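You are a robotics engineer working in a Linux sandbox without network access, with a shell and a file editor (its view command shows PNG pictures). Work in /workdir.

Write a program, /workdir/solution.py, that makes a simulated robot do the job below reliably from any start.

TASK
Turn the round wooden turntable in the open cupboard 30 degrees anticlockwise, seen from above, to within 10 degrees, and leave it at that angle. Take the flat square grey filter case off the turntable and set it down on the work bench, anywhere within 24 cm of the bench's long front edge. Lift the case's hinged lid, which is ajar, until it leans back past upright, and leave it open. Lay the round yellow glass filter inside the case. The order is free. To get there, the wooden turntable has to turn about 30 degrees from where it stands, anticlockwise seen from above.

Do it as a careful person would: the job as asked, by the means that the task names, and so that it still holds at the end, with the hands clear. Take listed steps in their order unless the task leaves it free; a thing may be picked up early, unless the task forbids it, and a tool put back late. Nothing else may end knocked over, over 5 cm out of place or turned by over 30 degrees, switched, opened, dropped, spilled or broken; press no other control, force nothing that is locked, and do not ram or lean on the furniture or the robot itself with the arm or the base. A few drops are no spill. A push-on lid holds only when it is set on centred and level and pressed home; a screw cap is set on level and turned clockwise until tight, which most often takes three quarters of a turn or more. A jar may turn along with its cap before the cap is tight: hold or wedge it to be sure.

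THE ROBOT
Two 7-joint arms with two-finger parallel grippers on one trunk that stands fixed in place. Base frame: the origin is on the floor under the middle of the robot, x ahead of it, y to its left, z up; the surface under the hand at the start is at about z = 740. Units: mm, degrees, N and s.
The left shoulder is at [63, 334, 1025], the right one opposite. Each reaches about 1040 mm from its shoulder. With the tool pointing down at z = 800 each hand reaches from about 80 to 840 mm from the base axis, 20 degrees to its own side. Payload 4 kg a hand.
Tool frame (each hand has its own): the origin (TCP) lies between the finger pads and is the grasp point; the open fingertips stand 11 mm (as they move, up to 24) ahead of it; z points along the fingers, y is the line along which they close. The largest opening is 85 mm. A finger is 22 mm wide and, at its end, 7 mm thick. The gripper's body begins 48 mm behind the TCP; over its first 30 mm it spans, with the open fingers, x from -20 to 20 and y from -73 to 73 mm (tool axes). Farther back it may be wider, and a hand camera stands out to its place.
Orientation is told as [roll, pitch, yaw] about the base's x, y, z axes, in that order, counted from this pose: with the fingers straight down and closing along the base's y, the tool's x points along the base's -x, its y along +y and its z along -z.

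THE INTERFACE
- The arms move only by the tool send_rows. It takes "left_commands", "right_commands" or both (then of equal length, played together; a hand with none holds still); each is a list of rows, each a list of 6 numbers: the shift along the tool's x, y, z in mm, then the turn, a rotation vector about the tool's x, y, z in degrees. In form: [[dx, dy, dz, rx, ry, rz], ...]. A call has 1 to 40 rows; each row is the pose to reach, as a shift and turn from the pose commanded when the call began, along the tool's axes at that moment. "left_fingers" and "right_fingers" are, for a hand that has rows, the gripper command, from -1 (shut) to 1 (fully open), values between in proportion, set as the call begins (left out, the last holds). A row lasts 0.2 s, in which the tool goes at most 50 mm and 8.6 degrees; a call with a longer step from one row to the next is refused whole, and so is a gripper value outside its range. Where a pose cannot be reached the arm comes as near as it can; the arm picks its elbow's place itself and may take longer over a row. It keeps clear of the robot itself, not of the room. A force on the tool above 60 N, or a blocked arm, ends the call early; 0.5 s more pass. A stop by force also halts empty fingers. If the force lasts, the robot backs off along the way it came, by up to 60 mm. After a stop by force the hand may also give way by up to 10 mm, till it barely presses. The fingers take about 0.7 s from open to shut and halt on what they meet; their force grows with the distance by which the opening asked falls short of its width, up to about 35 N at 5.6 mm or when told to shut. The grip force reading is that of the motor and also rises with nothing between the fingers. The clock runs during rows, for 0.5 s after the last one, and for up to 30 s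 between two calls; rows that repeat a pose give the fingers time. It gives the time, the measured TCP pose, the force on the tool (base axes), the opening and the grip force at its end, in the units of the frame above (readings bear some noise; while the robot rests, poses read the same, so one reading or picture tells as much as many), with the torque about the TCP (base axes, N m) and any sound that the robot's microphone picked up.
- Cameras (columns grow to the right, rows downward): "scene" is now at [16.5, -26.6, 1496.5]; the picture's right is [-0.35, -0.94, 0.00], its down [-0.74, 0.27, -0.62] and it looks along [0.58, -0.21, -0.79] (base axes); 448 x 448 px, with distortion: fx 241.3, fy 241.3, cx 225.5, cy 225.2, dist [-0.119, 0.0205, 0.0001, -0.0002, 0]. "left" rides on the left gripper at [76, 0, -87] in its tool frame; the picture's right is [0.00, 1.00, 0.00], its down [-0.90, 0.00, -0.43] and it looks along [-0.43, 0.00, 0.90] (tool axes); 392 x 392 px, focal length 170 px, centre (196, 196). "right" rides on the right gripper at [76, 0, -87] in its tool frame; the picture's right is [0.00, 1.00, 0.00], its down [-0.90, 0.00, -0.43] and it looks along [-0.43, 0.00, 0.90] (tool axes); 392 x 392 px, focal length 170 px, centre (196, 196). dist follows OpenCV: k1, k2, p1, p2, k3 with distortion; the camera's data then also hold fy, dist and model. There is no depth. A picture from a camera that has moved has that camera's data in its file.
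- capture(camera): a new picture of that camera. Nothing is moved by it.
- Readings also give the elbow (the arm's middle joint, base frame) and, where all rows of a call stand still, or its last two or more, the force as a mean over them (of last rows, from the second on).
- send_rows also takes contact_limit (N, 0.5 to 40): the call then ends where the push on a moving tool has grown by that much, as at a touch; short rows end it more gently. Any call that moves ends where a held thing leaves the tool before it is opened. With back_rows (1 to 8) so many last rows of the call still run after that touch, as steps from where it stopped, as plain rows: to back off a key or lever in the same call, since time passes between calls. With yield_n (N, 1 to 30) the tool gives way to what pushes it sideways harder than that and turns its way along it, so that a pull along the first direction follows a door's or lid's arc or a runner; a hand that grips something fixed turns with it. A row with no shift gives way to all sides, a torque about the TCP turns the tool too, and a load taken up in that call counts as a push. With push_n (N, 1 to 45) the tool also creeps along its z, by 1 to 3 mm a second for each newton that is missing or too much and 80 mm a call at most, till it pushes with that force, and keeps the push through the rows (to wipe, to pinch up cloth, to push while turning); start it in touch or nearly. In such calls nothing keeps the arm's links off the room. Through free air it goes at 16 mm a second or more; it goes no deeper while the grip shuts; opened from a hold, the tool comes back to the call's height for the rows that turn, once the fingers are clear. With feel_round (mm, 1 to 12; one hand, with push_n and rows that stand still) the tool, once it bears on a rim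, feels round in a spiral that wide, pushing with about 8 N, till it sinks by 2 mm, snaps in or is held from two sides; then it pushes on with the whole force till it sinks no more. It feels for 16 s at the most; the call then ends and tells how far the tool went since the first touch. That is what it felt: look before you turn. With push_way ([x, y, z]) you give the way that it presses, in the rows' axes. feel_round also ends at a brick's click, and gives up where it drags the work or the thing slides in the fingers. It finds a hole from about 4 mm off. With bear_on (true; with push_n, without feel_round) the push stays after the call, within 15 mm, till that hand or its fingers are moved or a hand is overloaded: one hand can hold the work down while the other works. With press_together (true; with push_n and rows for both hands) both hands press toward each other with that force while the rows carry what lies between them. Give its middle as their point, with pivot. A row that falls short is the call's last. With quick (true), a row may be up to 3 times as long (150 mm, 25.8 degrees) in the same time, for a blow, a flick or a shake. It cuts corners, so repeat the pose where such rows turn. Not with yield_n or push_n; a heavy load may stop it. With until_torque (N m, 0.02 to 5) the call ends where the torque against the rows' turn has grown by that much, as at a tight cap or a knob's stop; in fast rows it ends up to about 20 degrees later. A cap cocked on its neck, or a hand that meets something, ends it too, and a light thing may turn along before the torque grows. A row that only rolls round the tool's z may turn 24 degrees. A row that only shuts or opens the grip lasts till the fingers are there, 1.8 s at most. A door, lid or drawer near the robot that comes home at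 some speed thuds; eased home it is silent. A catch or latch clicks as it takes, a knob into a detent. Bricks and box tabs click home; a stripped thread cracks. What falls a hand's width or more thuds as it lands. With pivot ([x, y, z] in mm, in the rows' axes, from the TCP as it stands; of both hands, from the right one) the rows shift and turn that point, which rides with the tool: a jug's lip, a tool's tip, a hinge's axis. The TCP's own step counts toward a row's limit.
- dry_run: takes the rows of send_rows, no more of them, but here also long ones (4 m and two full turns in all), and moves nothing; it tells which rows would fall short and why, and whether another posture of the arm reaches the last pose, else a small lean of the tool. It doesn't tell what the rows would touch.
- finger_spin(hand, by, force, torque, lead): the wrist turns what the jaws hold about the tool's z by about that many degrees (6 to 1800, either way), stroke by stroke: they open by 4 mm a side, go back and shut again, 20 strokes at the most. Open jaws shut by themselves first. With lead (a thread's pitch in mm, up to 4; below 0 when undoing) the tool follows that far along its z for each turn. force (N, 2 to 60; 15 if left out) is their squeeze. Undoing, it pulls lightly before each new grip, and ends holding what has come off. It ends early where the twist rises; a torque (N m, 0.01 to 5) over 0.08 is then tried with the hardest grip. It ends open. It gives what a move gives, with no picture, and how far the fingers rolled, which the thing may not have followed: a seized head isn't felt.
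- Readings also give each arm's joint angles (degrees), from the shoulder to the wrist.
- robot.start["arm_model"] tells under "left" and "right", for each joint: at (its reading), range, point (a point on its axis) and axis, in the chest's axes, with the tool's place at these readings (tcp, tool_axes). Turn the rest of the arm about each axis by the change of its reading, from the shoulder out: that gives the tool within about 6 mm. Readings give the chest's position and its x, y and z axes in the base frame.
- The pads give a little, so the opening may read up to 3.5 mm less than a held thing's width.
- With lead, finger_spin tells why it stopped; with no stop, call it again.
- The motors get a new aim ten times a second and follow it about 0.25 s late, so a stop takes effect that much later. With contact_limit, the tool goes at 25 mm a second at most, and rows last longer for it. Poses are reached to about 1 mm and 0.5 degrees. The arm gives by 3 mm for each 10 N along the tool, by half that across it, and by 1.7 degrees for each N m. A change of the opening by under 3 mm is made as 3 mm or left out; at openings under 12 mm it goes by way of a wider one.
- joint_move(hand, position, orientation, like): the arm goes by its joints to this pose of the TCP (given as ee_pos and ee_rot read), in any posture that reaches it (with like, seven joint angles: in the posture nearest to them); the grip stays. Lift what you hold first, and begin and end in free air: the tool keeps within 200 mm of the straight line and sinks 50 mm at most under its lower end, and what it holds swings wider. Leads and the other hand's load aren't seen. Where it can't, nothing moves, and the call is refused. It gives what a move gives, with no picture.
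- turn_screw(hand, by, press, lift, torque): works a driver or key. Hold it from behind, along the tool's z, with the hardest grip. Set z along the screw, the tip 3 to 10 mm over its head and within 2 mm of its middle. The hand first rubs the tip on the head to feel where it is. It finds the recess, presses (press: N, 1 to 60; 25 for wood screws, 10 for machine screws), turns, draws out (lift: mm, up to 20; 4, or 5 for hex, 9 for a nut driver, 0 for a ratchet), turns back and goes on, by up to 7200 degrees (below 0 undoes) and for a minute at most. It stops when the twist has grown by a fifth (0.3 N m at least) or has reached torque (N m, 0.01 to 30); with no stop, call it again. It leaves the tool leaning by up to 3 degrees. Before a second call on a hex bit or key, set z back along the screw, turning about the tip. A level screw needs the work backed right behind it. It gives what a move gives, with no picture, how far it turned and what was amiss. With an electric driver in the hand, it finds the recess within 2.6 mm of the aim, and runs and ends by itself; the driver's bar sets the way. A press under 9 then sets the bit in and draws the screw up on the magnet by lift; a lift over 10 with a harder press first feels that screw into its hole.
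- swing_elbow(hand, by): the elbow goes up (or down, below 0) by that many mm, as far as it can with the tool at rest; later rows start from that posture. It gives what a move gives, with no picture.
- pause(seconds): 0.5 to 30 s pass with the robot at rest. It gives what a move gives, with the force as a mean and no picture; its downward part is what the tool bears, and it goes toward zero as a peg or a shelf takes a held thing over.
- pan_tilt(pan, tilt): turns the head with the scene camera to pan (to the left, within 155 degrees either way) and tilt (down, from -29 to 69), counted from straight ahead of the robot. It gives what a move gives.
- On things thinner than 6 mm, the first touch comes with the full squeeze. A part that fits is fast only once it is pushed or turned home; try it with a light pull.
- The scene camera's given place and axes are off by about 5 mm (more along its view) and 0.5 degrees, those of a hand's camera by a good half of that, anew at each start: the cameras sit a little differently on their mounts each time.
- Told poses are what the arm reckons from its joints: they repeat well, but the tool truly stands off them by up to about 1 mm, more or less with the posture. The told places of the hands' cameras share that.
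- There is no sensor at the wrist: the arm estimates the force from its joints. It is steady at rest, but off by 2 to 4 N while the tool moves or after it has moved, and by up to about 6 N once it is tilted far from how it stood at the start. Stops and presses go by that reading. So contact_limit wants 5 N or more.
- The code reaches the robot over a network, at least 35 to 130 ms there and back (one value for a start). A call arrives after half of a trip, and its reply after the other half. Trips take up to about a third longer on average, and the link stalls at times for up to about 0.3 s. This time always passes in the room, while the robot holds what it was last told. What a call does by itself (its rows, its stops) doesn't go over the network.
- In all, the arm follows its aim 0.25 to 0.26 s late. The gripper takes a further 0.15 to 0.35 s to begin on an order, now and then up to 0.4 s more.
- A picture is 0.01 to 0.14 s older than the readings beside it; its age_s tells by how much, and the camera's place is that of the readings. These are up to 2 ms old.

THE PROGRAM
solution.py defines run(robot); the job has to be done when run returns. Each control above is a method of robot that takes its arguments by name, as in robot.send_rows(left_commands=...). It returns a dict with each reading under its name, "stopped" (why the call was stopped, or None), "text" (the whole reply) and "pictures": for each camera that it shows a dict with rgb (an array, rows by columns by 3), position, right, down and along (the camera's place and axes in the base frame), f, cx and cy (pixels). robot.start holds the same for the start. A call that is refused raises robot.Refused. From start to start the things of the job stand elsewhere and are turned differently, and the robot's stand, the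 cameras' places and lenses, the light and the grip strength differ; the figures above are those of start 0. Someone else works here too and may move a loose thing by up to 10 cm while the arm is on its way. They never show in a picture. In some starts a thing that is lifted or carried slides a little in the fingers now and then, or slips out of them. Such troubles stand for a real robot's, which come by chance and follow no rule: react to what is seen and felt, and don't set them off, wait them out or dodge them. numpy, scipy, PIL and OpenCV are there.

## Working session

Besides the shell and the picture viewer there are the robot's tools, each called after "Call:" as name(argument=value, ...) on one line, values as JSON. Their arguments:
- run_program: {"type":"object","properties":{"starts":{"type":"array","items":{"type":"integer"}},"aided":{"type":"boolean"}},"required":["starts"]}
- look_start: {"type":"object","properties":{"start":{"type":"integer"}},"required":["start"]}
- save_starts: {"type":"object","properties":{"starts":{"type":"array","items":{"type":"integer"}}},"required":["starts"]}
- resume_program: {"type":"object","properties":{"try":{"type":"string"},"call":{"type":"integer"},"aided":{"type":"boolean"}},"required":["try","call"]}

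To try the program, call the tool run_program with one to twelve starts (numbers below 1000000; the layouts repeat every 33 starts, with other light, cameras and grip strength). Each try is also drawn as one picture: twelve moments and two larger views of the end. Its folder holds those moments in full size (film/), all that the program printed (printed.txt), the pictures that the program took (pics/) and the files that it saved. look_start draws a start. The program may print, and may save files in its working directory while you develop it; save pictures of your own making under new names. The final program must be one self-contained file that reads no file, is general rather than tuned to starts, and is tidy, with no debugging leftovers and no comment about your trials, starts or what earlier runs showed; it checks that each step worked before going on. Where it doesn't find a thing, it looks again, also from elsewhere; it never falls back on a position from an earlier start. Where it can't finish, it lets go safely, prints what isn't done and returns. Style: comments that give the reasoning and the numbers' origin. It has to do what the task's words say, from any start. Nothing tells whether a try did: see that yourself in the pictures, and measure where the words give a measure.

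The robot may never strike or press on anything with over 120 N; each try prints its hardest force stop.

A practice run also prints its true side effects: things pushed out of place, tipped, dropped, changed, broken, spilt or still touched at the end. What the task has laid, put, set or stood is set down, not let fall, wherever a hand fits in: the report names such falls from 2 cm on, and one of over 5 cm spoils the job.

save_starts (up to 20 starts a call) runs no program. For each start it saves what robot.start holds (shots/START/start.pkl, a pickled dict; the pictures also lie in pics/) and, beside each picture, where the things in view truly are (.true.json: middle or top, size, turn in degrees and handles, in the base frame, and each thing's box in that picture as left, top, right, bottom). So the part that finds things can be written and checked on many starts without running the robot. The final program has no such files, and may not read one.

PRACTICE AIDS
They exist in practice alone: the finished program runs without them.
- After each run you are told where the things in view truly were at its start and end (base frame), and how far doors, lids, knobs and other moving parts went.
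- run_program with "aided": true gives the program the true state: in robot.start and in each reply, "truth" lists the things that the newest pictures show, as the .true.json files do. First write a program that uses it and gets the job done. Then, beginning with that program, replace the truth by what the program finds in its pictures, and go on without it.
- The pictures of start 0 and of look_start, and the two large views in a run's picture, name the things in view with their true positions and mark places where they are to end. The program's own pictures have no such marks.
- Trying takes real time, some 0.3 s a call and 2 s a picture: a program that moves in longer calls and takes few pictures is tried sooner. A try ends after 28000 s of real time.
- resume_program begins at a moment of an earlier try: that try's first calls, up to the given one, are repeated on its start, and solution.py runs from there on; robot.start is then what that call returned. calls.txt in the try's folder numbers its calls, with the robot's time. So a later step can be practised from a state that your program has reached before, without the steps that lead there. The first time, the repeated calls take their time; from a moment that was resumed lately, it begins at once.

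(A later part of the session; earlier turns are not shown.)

```bash
cd /workdir && cat dev/src/50_arm.py
```

```text
# ---------------------------------------------------------------------------------------
# The arm
# ---------------------------------------------------------------------------------------

class Kinematics:
    """An arm's joints from robot.start["arm_model"]; works on many postures at once."""

    def __init__(self, start, side):
        model = start["arm_model"][side]
        chest = Pose(np.array(start["chest position"]), np.array(start["chest axes"]).T)
        self.zero = np.array(model["at"])
        self.low, self.high = np.array(model["range"]).T
        self.points = chest.place(model["point"])
        self.axes = unit(model["axis"]) @ chest.R.T
        self.tool = chest @ Pose(np.array(model["tcp"]), np.array(model["tool_axes"]).T)

    def forward(self, q):
        """TCP places, tool axes, joint places and joint axes for postures q."""
        R, shift = np.tile(np.eye(3), (len(q), 1, 1)), np.zeros((len(q), 3))
        joints, axes = [], []
        for point, axis, angle in zip(self.points, self.axes, (q - self.zero).T):
            joints.append(R @ point + shift)
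            axes.append(R @ axis)
            R = R @ spin(angle[:, None] * axis)
            shift = joints[-1] - R @ point
        return R @ self.tool.p + shift, R @ self.tool.R, np.stack(joints, 1), np.stack(axes, 1)

    def toward(self, q, pose, rounds):
        """Move postures to a pose with the least joint motion, as the arm does in rows.

        Also gives what is left of the miss (mm; 1 mrad counts as 1 mm) and the Jacobian's
        least singular value, which is small where the joints would have to whip round.
        """
        for _ in range(rounds):
            p, R, joints, axes = self.forward(q)
            miss = np.c_[(pose.p - p) / 1000, np.radians(spin_vector(pose.R @ R.transpose(0, 2, 1)))]
            Jt = np.concatenate([np.cross(axes, (p[:, None] - joints) / 1000), axes], axis=2)
            JJt = Jt.transpose(0, 2, 1) @ Jt
            step = np.degrees(Jt @ np.linalg.solve(JJt + 1e-5 * np.eye(6), miss[..., None]))[..., 0]
            step /= np.maximum(1, np.abs(step).max(axis=1, keepdims=True) / 25)
            q = np.clip(q + step, self.low, self.high)
        return q, 1000 * norm(miss), np.sqrt(np.abs(np.linalg.eigvalsh(JJt)[:, 0]))


def finger_balls(gap):
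    """Balls (x, y, z, radius in the tool's frame) that cover the two fingers."""
    return np.array([[0, side * (gap / 2 + out), tip_lead(gap) - back, radius]
                     for side in (-1, 1) for out, back, radius in ((3, 11, 13), (10, 42, 17))])


# The rest of the hand: knuckles, palm, motor box, camera, the wrist's sensor bar, wrist.
HAND_BALLS = np.array([[0, 46, -62, 25], [0, -46, -62, 25], [0, 0, -85, 38], [-38, 0, -101, 24],
                       [79, 0, -100, 24], [55, 22, -152, 27], [55, -22, -152, 27]]
                      + [[0, 0, z, 47] for z in (-140, -185, -230, -275, -320)], float)
LINK_RADIUS = 52.0
NO_LOAD = np.zeros((0, 4))


@dataclass
class Plan:
    """A way for the tool, the posture and opening to begin it with, and the room to spare."""
    way: list
    posture: np.ndarray
    gap: float
    spare: float


class Arm:
    """One arm: readings, plans that keep clear of the room, and moves."""

    def __init__(self, robot, side, room):
        self.robot, self.side, self.room = robot, side, room
        self.kinematics = Kinematics(robot.start, side)
        self.reading = robot.start
        self.random = np.random.default_rng(0)

    @property
    def pose(self):
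        turn = Rotation.from_euler("xyz", self.reading[self.side + "_ee_rot"], degrees=True)
        return Pose(np.array(self.reading[self.side + "_ee_pos"], float), turn.as_matrix() @ TOOL_DOWN)

    @property
    def posture(self):
        return np.array(self.reading[self.side + "_joint angles"], float)

    @property
    def gap(self):
        return self.reading[self.side + "_finger_gap"]

    def solids(self):
        """This arm as an obstacle for the other one."""
        p, _, joints, _ = self.kinematics.forward(self.posture[None])
        chain = [*joints[0, [0, 1, 3, 5]], p[0]]
        return [rod(a, b, 90) for a, b in zip(chain, chain[1:])]

    # ----- planning

    def clearance(self, q, gap, touching=(), load=NO_LOAD):
        """Least distance of arm, hand and load from the room; fingers may be at `touching`."""
        p, R, joints, _ = self.kinematics.forward(q)

        def distance(balls, names=None):
            centres = balls[:, :3] @ R.transpose(0, 2, 1) + p[:, None]
            return (self.room.distance(centres, names) - balls[:, 3]).min(axis=1)

        shoulder, elbow, wrist = joints[:, 1], joints[:, 3], joints[:, 5]
        links = np.stack([shoulder + s * (elbow - shoulder) for s in (0.6, 0.8, 1.0)]
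                         + [elbow + s * (wrist - elbow) for s in (0.2, 0.4, 0.6, 0.8)], axis=1)
        return np.min([self.room.distance(links).min(axis=1) - LINK_RADIUS,
                       distance(HAND_BALLS),
                       distance(np.r_[finger_balls(gap), load], set(self.room) - set(touching))],
                      axis=0)

    def try_way(self, way, gap, touching, load):
        """The plan with the best posture from which rows can follow a way; None if there is none."""
        kin = self.kinematics
        q = np.r_[self.posture + self.random.normal(0, 25, (60, 7)) * np.linspace(0, 1, 60)[:, None],
                  self.random.uniform(0.8 * kin.low, 0.8 * kin.high, (120, 7))]
        q = first = kin.toward(q, way[0], 25)[0]
        spare, comfort = np.full(len(q), 1e3), np.zeros(len(q))
        poses = [way[0]] + subdivided(way, 25, 8)
        for pose in poses:
            q, miss, agility = kin.toward(q, pose, 3)
            # The real joints stray a few degrees from this forecast, hence the 6 degrees.
            to_stop = np.minimum(q - kin.low, kin.high - q).min(axis=1) - 6
            freedom = np.minimum(2 * to_stop, 600 * (agility - 0.04))
            spare = np.min([spare, self.clearance(q, gap, touching, load), freedom], axis=0)
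            # With the wrist straight, small turns of the tool swing the whole arm.
            comfort += np.minimum(np.minimum(freedom, 1.5 * np.abs(q[:, 5])), 60) / len(poses)
            keep = (miss < 3) & (spare > 0)
            if not keep.any():
                return None
            q, first, spare, comfort = q[keep], first[keep], spare[keep], comfort[keep]
        # Room counts most; then a high elbow and a short trip from the present posture.
        elbow = kin.forward(first)[2][:, 3, 2]
        best = np.argmax(np.minimum(spare, 30) + 0.3 * comfort + 0.03 * elbow
                         - 0.06 * norm(first - self.posture))
        return Plan(way, first[best], gap, float(spare[best]))

    def plan(self, ways, gap, touching=(), load=NO_LOAD, enough=15.0):
        """The first of some ways that has enough room, else the roomiest; None if none will do."""
        best = None
        for way in ways:
            plan = self.try_way(way, gap, touching, load)
            if plan and (best is None or plan.spare > best.spare):
                best = plan
                if best.spare >= enough:
                    break
        return best

    def route(self, goal, load):
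        """Postures that lead to the goal posture through free air, by a detour if need be."""
        kin, here = self.kinematics, self.posture
        ends = np.array([here, goal])
        end_places, end_room = kin.forward(ends)[0], self.clearance(ends, self.gap, load=load)
        share = np.linspace(0, 1, 16)[:, None]
        for spread in (0, 6, 12, 20, 30, 30, 45, 45, 45, 70, 70, 70):
            count = 80 if spread else 1
            vias = here + np.sort(self.random.random((count, 2, 1)), axis=1) * (goal - here)
            vias += self.random.normal(0, spread, (count, 1, 7)) + self.random.normal(0, spread / 2, vias.shape)
            stops = np.concatenate([np.tile(here, (count, 1, 1)), np.clip(vias, kin.low + 6, kin.high - 6),
                                    np.tile(goal, (count, 1, 1))], axis=1)
            q = (stops[:, :-1, None] + share * np.diff(stops, axis=1)[:, :, None]).reshape(-1, 7)
            p, R, _, _ = kin.forward(q)
            # 30 mm of room is wanted, less only near an end that has less itself.
            wanted = np.minimum((end_room - 4 + 0.15 * norm(p[:, None] - end_places)).min(axis=1), 30)
            free = (self.clearance(q, self.gap, load=load) >= wanted).reshape(count, -1).all(axis=1)
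            if free.any():
                # The shortest for the tool, which also should tip as little as it can.
                track = np.c_[p, 300 * R[:, 2]].reshape(count, -1, 6)
                length = np.where(free, norm(np.diff(track, axis=1)).sum(axis=1), np.inf)
                return list(stops[length.argmin(), 1:]) if spread else [goal]
        raise NoRoom

    # ----- moving

    def travel(self, plan, load=NO_LOAD):
        """Go through free air to the beginning of a plan; an empty hand takes the plan's opening."""
        if plan is None:
            raise NoRoom
        if not len(load) and abs(self.gap - plan.gap) > 1.5:
            self.grip(plan.gap)
        stops, postures = self.route(plan.posture, load), []
        for a, b in zip([self.posture] + stops, stops):
            # Legs of 50 degrees keep the real way close to the one that was checked.
            postures += list(np.linspace(a, b, int(np.abs(b - a).max() / 50) + 2)[1:])
        places, axes, _, _ = self.kinematics.forward(np.array(postures))
        for pose, posture in zip([*map(Pose, places[:-1], axes), plan.way[0]], postures):
            self.joint_move(pose, posture)

    def joint_move(self, pose, like):
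        turn = pose.R @ TOOL_DOWN
        yaw = azimuth_of(turn[:, 0])
        rest = spin(-yaw * UP) @ turn   # taken apart by hand, so that a level tool is no special case
        angles = [*np.degrees([np.arctan2(-rest[1, 2], rest[1, 1]), np.arctan2(-rest[2, 0], rest[0, 0])]), yaw]
        self.reading = self.robot.joint_move(hand=self.side, position=pose.p.tolist(),
                                             orientation=[float(a) for a in angles], like=like.tolist())
        if self.reading["stopped"]:
            raise Trouble(self.reading["stopped"])

    def feel(self, way, step=25.0, turn_step=6.0, gap=None, **options):
        """Follow a way in rows; gives the reason if the arm stopped on it, else None."""
        poses = subdivided([self.pose, *way], step, turn_step)
        if gap is not None:
            options[self.side + "_fingers"] = float(2 * gap / FULL_GAP - 1)
        for first in range(0, len(poses), 40):
            steps = [self.pose.inverse() @ pose for pose in poses[first:first + 40]]
            options[self.side + "_commands"] = [np.r_[s.p, spin_vector(s.R)].tolist() for s in steps]
            self.reading = self.robot.send_rows(**options)
            if self.reading["stopped"]:
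                return self.reading["stopped"]
        return None

    def follow(self, way, **options):
        """Follow a way to its end, or raise Trouble."""
        stopped = self.feel(way, **options)
        if stopped or norm(self.pose.p - way[-1].p) > 8:
            raise Trouble(stopped or "the arm fell short of its aim")

    def grip(self, gap):
        self.feel([self.pose], gap=gap)

    def expect_grip(self, width, what):
        """Check that the shut fingers have a thing of about this width between them."""
        if not max(width - 4, 1) < self.gap < width + 4:
            raise Trouble(f"the opening reads {self.gap} mm, which is not {what}")

    def lower(self, pose):
        """Let a load down to a pose by feel; gives how far above it the load came to rest."""
        for _ in range(3):      # the first touch may be that of a drooping edge
            self.feel([pose.shifted(-5 * UP)], step=4, contact_limit=5)
            if self.pose.p[2] - pose.p[2] < 3 or self.gap < 1:
                break
        return self.pose.p[2] - pose.p[2]

    def withdraw(self, gap, distance, ceiling=np.inf):
        """Let go and back out along the fingers, which is how they came in."""
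        self.grip(gap)
        self.feel([self.pose.backed(distance * k / 5, ceiling) for k in range(1, 6)])
```

```bash
cd /workdir && cat dev/src/60_ways.py
```

```text
# ---------------------------------------------------------------------------------------
# Ways for the tool, the most natural first
# ---------------------------------------------------------------------------------------

APPROACH = 75.0         # fingers come in and go out along their length from this far back
CASE_NEAR = 45.0        # from here the fingertips have 15 mm to go to the tray
RIM_GAP = 45.0          # 12 mm of play above and below the turntable
WALL_GAP = 14.0         # the inner finger has to pass between the tray's wall and the lid's tab
LID_GAP = 24.0          # the lower finger has to pass between the lid and the tray
TRAY_GAP = 70.0         # frees the filter and, set corner to corner, stays off the tray's walls
FILTER_GRIP = tip_lead(2 * FILTER_RADIUS) + 2   # TCP height for fingertips 2 mm over the bench


def rim_ways(top, angle):
    """Pinch the rim where it overhangs the shelf, with a level hand, and go round with it."""
    for middle, skew, roll in itertools.product((190, 200, 180, 210, 170, 220, 160), (0, 15), (-90, 90)):
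        rim = top + (TABLE_RADIUS - 2) * heading(middle - angle / 2) - TABLE_THICK / 2 * UP
        pinch = pointing(rim, skew - angle / 2, 0, roll)
        swing = arc(pinch, UP, top, angle)
        yield [pinch.backed(APPROACH), pinch, *swing, swing[-1].backed(APPROACH)]


def case_ways(case, way_out):
    """Pinch a wall of the tray under the ajar lid, since the case is wider than the hand opens.

    The fingers slope in over a corner: just steeply enough for the wrist to stay off the
    bench, 4 mm clear of the crossing wall, until their tips are 1.5 mm over the tray's floor.
    """
    dip, over = 29.0, 4.0
    depth = (TRAY_HIGH + over * np.cos(np.radians(dip)) - WALL - 1.5) / np.sin(np.radians(dip))
    for azimuth, wall in ((180, Y), (180, -Y), (90, X), (-90, X)):
        corner = wall * (TRAY_HALF - WALL / 2) - heading(azimuth) * (TRAY_HALF - WALL) + TRAY_HIGH * UP
        pinch = case.pose @ pointing(corner, azimuth, dip)
        pinch = pinch.shifted(pinch.R @ [PAD_HALF + over, 0, depth - tip_lead(0)])
        near, lifted = pinch.backed(CASE_NEAR), pinch.shifted(15 * UP)
        before = near.backed(45, ceiling=near.p[2])     # level, or the camera meets the cupboard's top
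        yield [before.shifted(way_out / 2), before, near, pinch, lifted, lifted.shifted(way_out)]


def lid_ways(case):
    """Pinch the lid's free edge beside the tab and swing it about the hinge."""
    lid = case.lid_pose
    for skew, side, roll in itertools.product((0, 25, 45), (1, -1), (-90, 90)):
        pinch = lid @ pointing([LID_LONG - 12, 31 * side, 0], 180 + skew * side, 0, roll * side).backed(12)
        swing = arc(pinch, -lid.R[:, 1], lid.p, LID_GOAL - case.lid)
        yield [pinch.backed(APPROACH), pinch, *swing[::2], swing[-1].backed(APPROACH)]


def filter_ways(place, case):
    """Take the filter from above by its rim and bring it in over a front corner of the tray.

    The fingers stand toward the tray's corners, where there is room to open them, and the
    camera leads, so that it sees the whole tray past the filter before the last stretch.
    """
    for high, twist, corner in itertools.product((TRAY_HIGH + 16, 170), (0, 45, -45, 90, -90), (135, -135)):
        azimuth = case.facing + corner
        take = pointing(place + FILTER_GRIP * UP, azimuth + twist, 90)
        over = pointing(case.pose.p + (FILTER_GRIP + high) * UP, azimuth, 90)
        yield [take.backed(100), take, take.backed(high), over.shifted(-75 * heading(azimuth)),
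               over, over.backed(WALL - high), over.backed(100)]


def look_ways(place, azimuth):
    """Look down on a place on the bench, past the fingers, at a slant that shows a lid's angle."""
    for (dip, back), turn in itertools.product(((50, 120), (75, 200)), (35, -35, 70, -70, 0, 125, -125, 180)):
        aim = pointing(place + 20 * UP, azimuth + turn, dip)
        yield [aim.shifted(aim.R @ [-35, 0, -back])]
```

```bash
cd /workdir && cat dev/src/70_job.py; cat dev/src/x_dbg.py
```

```text
# ---------------------------------------------------------------------------------------
# The job
# ---------------------------------------------------------------------------------------

# Least scores that count as "found", each about midway between true and false fits.
PADS_FIT, TABLE_FIT, GRAIN_FIT, FILTER_FIT = 1.0, 0.7, 8.0, 0.5
CASE_FIT, CASE_SEARCH_FIT = 0.52, 0.62      # a wide search turns up better false fits
ATTEMPTS = 5


class Job:
    """The steps of the task, and what has been seen so far.

    Each step begins and ends with a look, so that it can simply be run again after Trouble.
    """

    def __init__(self, robot):
        self.robot = robot
        self.room = Room(bench=[lambda points: points[..., 2] - BENCH_Z],
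                         robot=[drum(np.array([0, 0, 1600]), 70, 900),          # the head's post
                                drum(np.array([60, -330, 1080]), 70, 400)])     # the right shoulder
        self.arm, self.idle_arm = Arm(robot, "right", self.room), Arm(robot, "left", self.room)
        self.mount = self.edge = self.top = self.case = self.filter = None
        self.first_grain, self.turned = None, 0.0

    # ----- looking

    def note_table(self, top):
        self.top = top
        self.room.update(turntable=[drum(top, TABLE_RADIUS, 33)], cupboard=cupboard_solids(upright(top, 0)))

    def note_case(self, case):
        self.case = case
        self.room["case"] = case_solids(case)

    def note_filter(self, place):
        self.filter = place
        self.room["filter"] = [drum(place + FILTER_THICK * UP, FILTER_RADIUS, FILTER_THICK)]

    @property
    def case_in_cupboard(self):
        return self.case is None or self.case.pose.p[2] > BENCH_Z + TABLE_OVER_BENCH / 2

    def hand_view(self):
        return View(self.robot.capture(camera="right")["pictures"]["right"], self.arm.pose @ self.mount)

    def head_views(self):
        for pan, tilt in ((-10, 50), (-35, 45), (20, 55)):
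            self.robot.pan_tilt(pan=pan, tilt=tilt)
            yield View(self.robot.capture(camera="scene")["pictures"]["scene"])

    def view_from(self, ways):
        """Go to the first of some viewpoints that the arm can take, and look."""
        if not any(norm(way[0].p - self.arm.pose.p) < 8 for way in ways):
            self.arm.travel(self.arm.plan(ways, FULL_GAP, enough=25))
        return self.hand_view()

    def bench_places(self):
        """Places that, with 180 mm round each, cover the bench in the right arm's reach."""
        return list(grid(self.edge + np.array([130, 380]), [-300, -50, 200], BENCH_Z).reshape(-1, 3))

    def survey(self):
        """Swing both arms out of the head's view and take stock of the room."""
        start = self.robot.start
        views = [View(start["pictures"][side]) for side in ("left", "right")]
        mounts = [camera_mount(views[1], Arm(self.robot, "right", self.room).pose)]
        for arm, azimuth in ((self.idle_arm, 50), (self.arm, -15)):
            shoulder = arm.kinematics.points[0]
            arm.follow(arc(arm.pose, UP, shoulder, azimuth - azimuth_of(arm.pose.p - shoulder)))
        self.room["idle arm"] = self.idle_arm.solids()
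        views.append(View(self.robot.capture(camera="right")["pictures"]["right"]))
        self.mount, fit = max(mounts + [camera_mount(views[2], self.arm.pose)], key=itemgetter(1))
        if fit < PADS_FIT:
            raise Trouble("the hand's camera does not show the finger pads")
        edges = [edge for edge in map(find_bench_edge, views) if edge]
        if not edges:
            raise Trouble("the bench's edge is not to be seen")
        self.edge = np.median(edges)
        for view in self.head_views():
            top, fit = find_turntable(view)
            if fit > TABLE_FIT:
                break
        else:
            raise Trouble("the turntable is not to be seen")
        self.note_table(top)
        middle = np.array([self.edge + 200, 0, BENCH_Z])
        place, fit = max((find_filter(view, middle, 350) for view in views), key=itemgetter(1))
        if fit > FILTER_FIT:
            self.note_filter(place)
        # From the edge to the cupboard, and half again as high as the tallest lens.
        self.room["clutter"] = [clutter_solid(views, np.array([self.edge + 15, -650, BENCH_Z + 4]),
                                              np.array([top[0] - 160, 450, BENCH_Z + 150]), place)]

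    def look_at_table(self, for_case):
        """See where the turntable stands and how far it has turned; True if the case is on it."""
        measured = False
        for offset, azimuth, dip in (([-250, 20, 90], 0, 30), ([-240, -40, 130], 15, 42)):
            view = self.view_from([[pointing(self.top + offset, azimuth, dip)]])
            top, fit = fit_turntable(view, self.top, 20)
            if fit < TABLE_FIT:
                continue
            self.note_table(top)
            found = for_case and self.spot_case(view, top, TABLE_RADIUS - 10)
            grain, fit = grain_direction(view, top, self.case if found else None)
            if fit < GRAIN_FIT:
                continue
            if self.first_grain is None:
                self.first_grain = grain
            # The grain repeats every half turn; the hand's own strokes tell which half it is.
            self.turned += wrap(grain - self.first_grain - self.turned, 180)
            measured = True
            if found or not for_case:
                return found
        if not measured:
            raise Trouble("the turntable's rim and grain cannot be made out")
        return False

    def spot_case(self, view, middle, radius):
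        """Search a view for the case, standing round about a place; True if it is there."""
        steps = np.arange(-radius, radius, 6.0)
        places = (middle + grid(steps, steps, 0)).reshape(-1, 3)
        places = places[(norm(places - middle) < radius) & (places[:, 0] > self.edge + 25)]
        expected = self.case if self.case and norm(self.case.pose.p - middle) < radius else None
        for lids in ([self.case.lid if self.case else LID_AJAR], range(5, 130, 20)):
            case, fit = search_case(view, places, lids, expected)
            as_expected = expected and norm(case.pose.p - expected.pose.p) < 10
            if fit > (CASE_FIT if as_expected else CASE_SEARCH_FIT):
                self.note_case(case)
                return True
        return False

    def find_case(self):
        """Look for the case where it should be, from two sides, and then all over."""
        if self.case_in_cupboard and self.look_at_table(for_case=True):
            return
        looks = [(place, 0) for place in self.bench_places()]
        if not self.case_in_cupboard:
            looks[:0] = [(self.case.pose.p, self.case.facing + side) for side in (180, 90)]
        for place, azimuth in looks:
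            with suppress(NoRoom):
                if self.spot_case(self.view_from(list(look_ways(place, azimuth))), place, 180):
                    return
        if self.case_in_cupboard or not self.look_at_table(for_case=True):
            raise Trouble("the case is nowhere to be seen")

    def confirm_case(self, within, least_fit=CASE_FIT):
        """A closer look on the way in; gives the case if it still is where it was."""
        case, fit = fit_case(self.hand_view(), self.case)
        if fit < least_fit or norm(case.pose.p - self.case.pose.p) > within:
            raise Trouble("the case is no longer where it was")
        return case

    def find_filter(self):
        """Look for the filter from the head, and failing that with the hand, place by place."""
        def views():
            yield from self.head_views()
            for place in ([] if self.filter is None else [self.filter]) + self.bench_places():
                with suppress(NoRoom):
                    yield self.view_from(list(look_ways(place, 0)))

        if not any(self.spot_filter(view, np.array([self.edge + 150, -50, BENCH_Z]), 400) for view in views()):
            raise Trouble("the yellow filter is nowhere to be seen")

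    def spot_filter(self, view, near, reach):
        place, fit = find_filter(view, near, reach)
        if fit > FILTER_FIT:
            self.note_filter(place)
        return fit > FILTER_FIT

    # ----- the turntable

    def turn_table(self, goal):
        """Turn the turntable stroke by stroke until it stands `goal` degrees from where it began."""
        arm = self.arm
        for _ in range(8):
            rest = goal - self.turned
            if abs(rest) < TURN_SLACK:
                return
            angle = rest / np.ceil(abs(rest) / 36)      # more would bring the wrist to the doors
            ways = (way for way in rim_ways(self.top, angle)
                    if self.room.distance(way[1].backed(-12).p, ["case"]) > PAD_HALF + 18)
            plan = arm.plan(ways, RIM_GAP, ["turntable", "case"])
            arm.travel(plan)
            try:
                arm.follow([plan.way[1]], step=5, contact_limit=10)
                arm.grip(0)
                arm.expect_grip(TABLE_THICK, "the turntable's rim")
                arm.follow(arc(arm.pose, UP, self.top, angle))
                self.turned += angle
            finally:
                arm.withdraw(RIM_GAP, APPROACH)
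            self.look_at_table(for_case=self.case_in_cupboard)
        raise Trouble(f"the turntable stands at {self.turned:.0f} degrees")

    def set_table(self):
        self.look_at_table(for_case=self.case_in_cupboard)
        self.turn_table(TURN_GOAL)

    # ----- the case

    def case_in_strip(self):
        depth = self.case.pose.p[0] - self.edge
        reach = TRAY_HALF * np.abs(self.case.pose.R[0, :2]).sum() + 8     # the edge is known to 8 mm
        return not self.case_in_cupboard and reach < depth < STRIP_DEPTH - reach

    def plan_taking(self, case):
        # Out of the cupboard: straight back, until the case is well clear of the turntable.
        way_out = (self.top[0] - 250 - case.pose.p[0]) * X if self.case_in_cupboard else 60 * UP
        return self.arm.plan(case_ways(case, way_out), WALL_GAP, ["turntable", "bench"])

    def handy_angle(self):
        """The turntable's angle at which the hand gets at the case: if it can be, the final one."""
        offset, options = self.case.pose.p - self.top, []
        for angle in [TURN_GOAL, self.turned, *sorted(range(-150, 180, 15), key=abs)]:
            pose = self.case.pose.turned((angle - self.turned) * UP, self.top)
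            # A case that overhangs the rim stays at the open front, away from the cupboard's walls.
            if norm(offset) > TABLE_RADIUS - 50 and pose.p[0] > self.case.pose.p[0] + 10:
                continue
            plan = self.plan_taking(replace(self.case, pose=pose))
            options.append((plan.spare if plan else 0, angle))
            if plan and plan.spare >= 12:
                break
        return max(options, key=itemgetter(0))[1]

    def plan_setting(self, grasp, load):
        """A free place in the front strip, and a facing, at which the lid can be opened too."""
        # Nearest first to where the right arm is most nimble, a little inside its shoulder.
        for y in sorted(range(-570, 200, 50), key=lambda y: abs(y + 270)):
            place = np.array([self.edge + STRIP_DEPTH / 2 + 15, y, BENCH_Z])
            if self.room.distance(place[None], ["clutter", "filter", "cupboard"]) < 110:
                continue
            for facing in sorted(range(180, -180, -15), key=lambda facing: abs(abs(facing) - 90)):
                goal = replace(self.case, pose=upright(place, facing))
                down = goal.pose @ grasp
                plan = self.arm.plan([[down.shifted(70 * UP), down, down.backed(APPROACH)]],
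                                     WALL_GAP, ["bench"], load)
                if plan and plan.spare > 10:
                    lid_plan = self.plan_opening(goal)
                    if lid_plan and lid_plan.spare > 4:
                        return goal, plan
        raise Trouble("there is no free place for the case")

    def fetch_case(self):
        arm = self.arm
        self.find_case()
        if self.case_in_strip():
            return
        if self.case_in_cupboard:
            with self.room.without("case"):
                angle = self.handy_angle()
            self.turn_table(angle)
        with self.room.without("case"):
            plan = self.plan_taking(self.case)
            if plan is None:
                raise NoRoom
            grasp = self.case.pose.inverse() @ plan.way[3]
            # Four balls cover the case, the front ones larger for the lid and for any droop.
            load = np.array([[*grasp.local(np.array([x, y, z])), radius]
                             for x, z, radius in ((-25, 10, 34), (25, 25, 40)) for y in (-25, 25)])
            goal, setting = self.plan_setting(grasp, load)
        arm.travel(plan)
        try:
            self.take_case(plan, grasp)
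            self.room.pop("case")
            arm.travel(arm.plan([setting.way], WALL_GAP, ["bench"], load) or setting, load)
            arm.expect_grip(WALL, "the tray's wall")
            arm.lower(setting.way[1])
            self.note_case(goal)
        finally:
            if "case" not in self.room:
                self.put_case_down(grasp)
            arm.withdraw(WALL_GAP, APPROACH, ceiling=plan.way[0].p[2])
        self.find_case()
        if not self.case_in_strip():
            raise Trouble("the case does not stand in the bench's front strip")

    def take_case(self, plan, grasp):
        """Close in with a look before each stretch, pinch the wall and bring the case out."""
        arm = self.arm
        arm.follow([plan.way[1]], step=15)
        for within, back in ((10, CASE_NEAR), (4, 0)):
            self.note_case(self.confirm_case(within))
            arm.follow([(self.case.pose @ grasp).backed(back)], step=5, contact_limit=10)
        self.confirm_case(4)
        arm.grip(0)
        arm.expect_grip(WALL, "the tray's wall")
        pinch = arm.pose
        for pose, step in zip(plan.way[4:], (5, 20)):
            arm.follow([pinch.shifted(pose.p - plan.way[3].p)], step=step)
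        arm.expect_grip(WALL, "the tray's wall")

    def put_case_down(self, grasp):
        """The carry broke off: the case is to be expected under the hand, and if held is let down."""
        held = self.arm.pose @ grasp.inverse()
        if self.arm.gap > 1:
            self.arm.lower(self.arm.pose.shifted((BENCH_Z - held.p[2]) * UP))
        self.note_case(replace(self.case, pose=upright([*held.p[:2], BENCH_Z], azimuth_of(held.R[:, 0]))))

    # ----- the lid

    def plan_opening(self, case):
        # Under an ajar lid the lower knuckle is 5 to 15 mm off the bench, by the hand's skew.
        return self.arm.plan(lid_ways(case), LID_GAP, ["case"], enough=8)

    def open_lid(self):
        arm = self.arm
        self.find_case()
        if self.case.lid > LID_ENOUGH:
            return
        plan, hinge = self.plan_opening(self.case), self.case.lid_pose
        arm.travel(plan)
        self.confirm_case(15, 0.35)     # only a rough check: from here the lid is seen edge-on
        try:
            arm.follow([plan.way[1]], step=5, contact_limit=10)
            arm.grip(0)
            arm.expect_grip(WALL, "the lid")
            arm.follow(arc(arm.pose, -hinge.R[:, 1], hinge.p, LID_GOAL - self.case.lid))
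            self.note_case(replace(self.case, lid=LID_GOAL))
        finally:
            arm.withdraw(LID_GAP, APPROACH)
        self.find_case()
        if self.case.lid < LID_ENOUGH:
            raise Trouble(f"the lid stands at {self.case.lid:.0f} degrees")

    # ----- the filter

    def filter_inside(self):
        """Look at the case: is it as it should be, and does the filter lie on the tray's floor?"""
        self.find_case()
        if not self.case_in_strip() or self.case.lid < LID_ENOUGH:
            raise Trouble("the case does not stand open in the bench's front strip")
        return (self.spot_filter(self.hand_view(), self.case.pose.p + WALL * UP, TRAY_HALF)
                and np.abs(self.case.pose.local(self.filter)[:2]).max() < TRAY_HALF - FILTER_RADIUS - 1)

    def lay_filter(self):
        arm = self.arm
        if self.filter_inside():
            return
        self.find_filter()
        load = np.array([[x, 0, FILTER_GRIP - 16, 20] for x in (-20, 20)])
        plan = arm.plan(filter_ways(self.filter, self.case), FULL_GAP, ["bench", "case", "filter"], load)
        arm.travel(plan)
        try:
            self.take_filter(plan)
            self.place_filter(plan)
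        finally:
            arm.withdraw(max(arm.gap, TRAY_GAP), 100)
        if not self.filter_inside():
            raise Trouble("the filter does not lie in the tray")

    def take_filter(self, plan):
        """Come down with a look before each stretch, grip the rim and lift."""
        arm, take = self.arm, plan.way[1]
        for within, back in ((30, 30), (10, 0), (5, 0)):
            if not self.spot_filter(self.hand_view(), self.filter, 130):
                raise Trouble("the filter is not under the hand")
            if norm(self.filter[:2] - arm.pose.p[:2]) > within:
                raise Trouble("the filter is no longer where it was")
            take = Pose(self.filter + FILTER_GRIP * UP, take.R)
            arm.follow([take.backed(back)], step=15)
        arm.grip(0)
        arm.expect_grip(2 * FILTER_RADIUS, "the filter")
        arm.follow([take.shifted(plan.way[2].p - plan.way[1].p)], step=8)

    def place_filter(self, plan):
        """Carry the filter to the case, see how both lie now, and let it down into the tray."""
        arm = self.arm
        before, over = plan.way[3:5]
        arm.follow([before], step=20)
        arm.expect_grip(2 * FILTER_RADIUS, "the filter")
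        view, under = self.hand_view(), arm.pose.p - FILTER_GRIP * UP
        self.spot_case(view, self.case.pose.p, 110)
        held, fit = find_filter(view, under, 20)
        slid = held - under if fit > FILTER_FIT else 0
        down = Pose(self.case.pose.p + (WALL + FILTER_GRIP) * UP - slid, over.R)
        arm.follow([down.backed(over.p[2] - down.p[2]), down.backed(25)], step=20)
        arm.lower(down)

    def stand_clear(self):
        above = np.array([self.edge + 130, -250, BENCH_Z + 280])
        turns = sorted(range(-180, 180, 45), key=lambda turn: -heading(turn) @ self.arm.pose.R[:, 0])
        self.arm.travel(self.arm.plan([[pointing(above, turn, 80)] for turn in turns], FULL_GAP, enough=25))


def attempt(robot, name, step):
    for _ in range(ATTEMPTS):
        try:
            step()
            return True
        except (Trouble, robot.Refused) as trouble:
            print(f"{name}: {trouble}")
    return False


def run(robot):
    job = Job(robot)
    # Each step with the one that has to be done before it.
    steps = [("looking round", job.survey, None),
             ("setting the case on the bench", job.fetch_case, job.survey),
             ("turning the turntable", job.set_table, job.survey),
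             ("opening the lid", job.open_lid, job.fetch_case),
             ("laying the filter in the case", job.lay_filter, job.open_lid),
             ("standing clear", job.stand_clear, job.survey)]
    done = [None]
    for name, step, before in steps:
        if before in done and attempt(robot, name, step):
            done.append(step)
    undone = [name for name, step, _ in steps if step not in done]
    print("Not done: " + ", ".join(undone) if undone else
          f"Done: turntable at {job.turned:.0f} degrees, lid at {job.case.lid:.0f} degrees.")

_run = run
def run(robot):
    import contextlib,traceback,pickle,time,sys,io
    np.set_printoptions(precision=1,suppress=True,linewidth=200)
    G=globals(); data=[]; K={}; S={}; t0=time.process_time(); out=sys.stdout; notes=[]
    def tr(d):
        for t in d.get('truth',[]): K[t['name']+('_top' if 'top' in t else '')]=t
    tr(robot.start)
    def fmt(x):
        if isinstance(x,Case): return f'Case({x.pose.p} f{x.facing:.1f} l{x.lid:.1f})'
        if isinstance(x,Pose): return f'Pose({x.p})'
        if isinstance(x,Plan): return f'Plan({x.way[0].p} z{x.way[0].R[:,2]} q{x.posture.round()} sp{x.spare:.0f})'
        if isinstance(x,tuple): return ' '.join(map(fmt,x))
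        if isinstance(x,(float,np.floating)): return f'{x:.2f}'
        return str(x)[:150]
    def trace(owner,name,extra=None):
        f=owner[name] if isinstance(owner,dict) else getattr(owner,name)
        def g(*a,**k):
            r=f(*a,**k); print(f'  [{time.process_time()-t0:.0f}]',name,fmt(r),extra(*a,**k) if extra else ''); return r
        owner.__setitem__(name,g) if isinstance(owner,dict) else setattr(owner,name,g)
    for n in ('camera_mount','search_case','fit_turntable','grain_direction','find_filter','find_bench_edge'): trace(G,n)
    st=lambda a,*_,**k:f"t{a.reading['clock']} {a.pose.p} gap {a.gap} F{a.reading[a.side+'_wrist_force']} q{a.posture.round()} {a.reading.get('sound','')}"
    trace(Arm,'plan'); trace(Arm,'travel',st); trace(Arm,'feel',st); trace(Arm,'lower')
    for n in ('confirm_case','handy_angle','plan_setting'): trace(Job,n)
    trace(Job,'look_at_table',lambda j,*a,**k:f'turned {j.turned:.1f}')
    init=Job.__init__
    def init2(j,r): init(j,r); S['job']=j
    Job.__init__=init2
    class R:
        def __getattr__(s,n): return getattr(robot,n)
        def capture(s,camera):
            d=robot.capture(camera=camera); tr(d); j=S['job']
            tag='/'.join(f.name for f in traceback.extract_stack()[-5:-1] if f.name!='g')
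            data.append(dict(tag=tag,cam=camera,pic=d['pictures'][camera],truth=dict(K),p=j.arm.pose.p,R=j.arm.pose.R,gap=j.arm.gap,mount=j.mount and (j.mount.p,j.mount.R)))
            g=lambda n,*k:[K[n].get(a) for a in k] if n in K else ''
            print('PIC',len(data)-1,tag,g('wooden turntable','centre','now'),g('grey filter case','centre','yaw','tilt'),g('grey filter case lid','now'),g('yellow filter','centre','tilt'))
            return d
    with open('log.txt','w') as f, contextlib.redirect_stdout(f):
        try: _run(R())
        except Exception: traceback.print_exc(file=f)
    pickle.dump(data,open('data.pkl','wb'))
    print(''.join(l for l in open('log.txt') if not l.startswith(('  [','PIC')))[-1500:])
```

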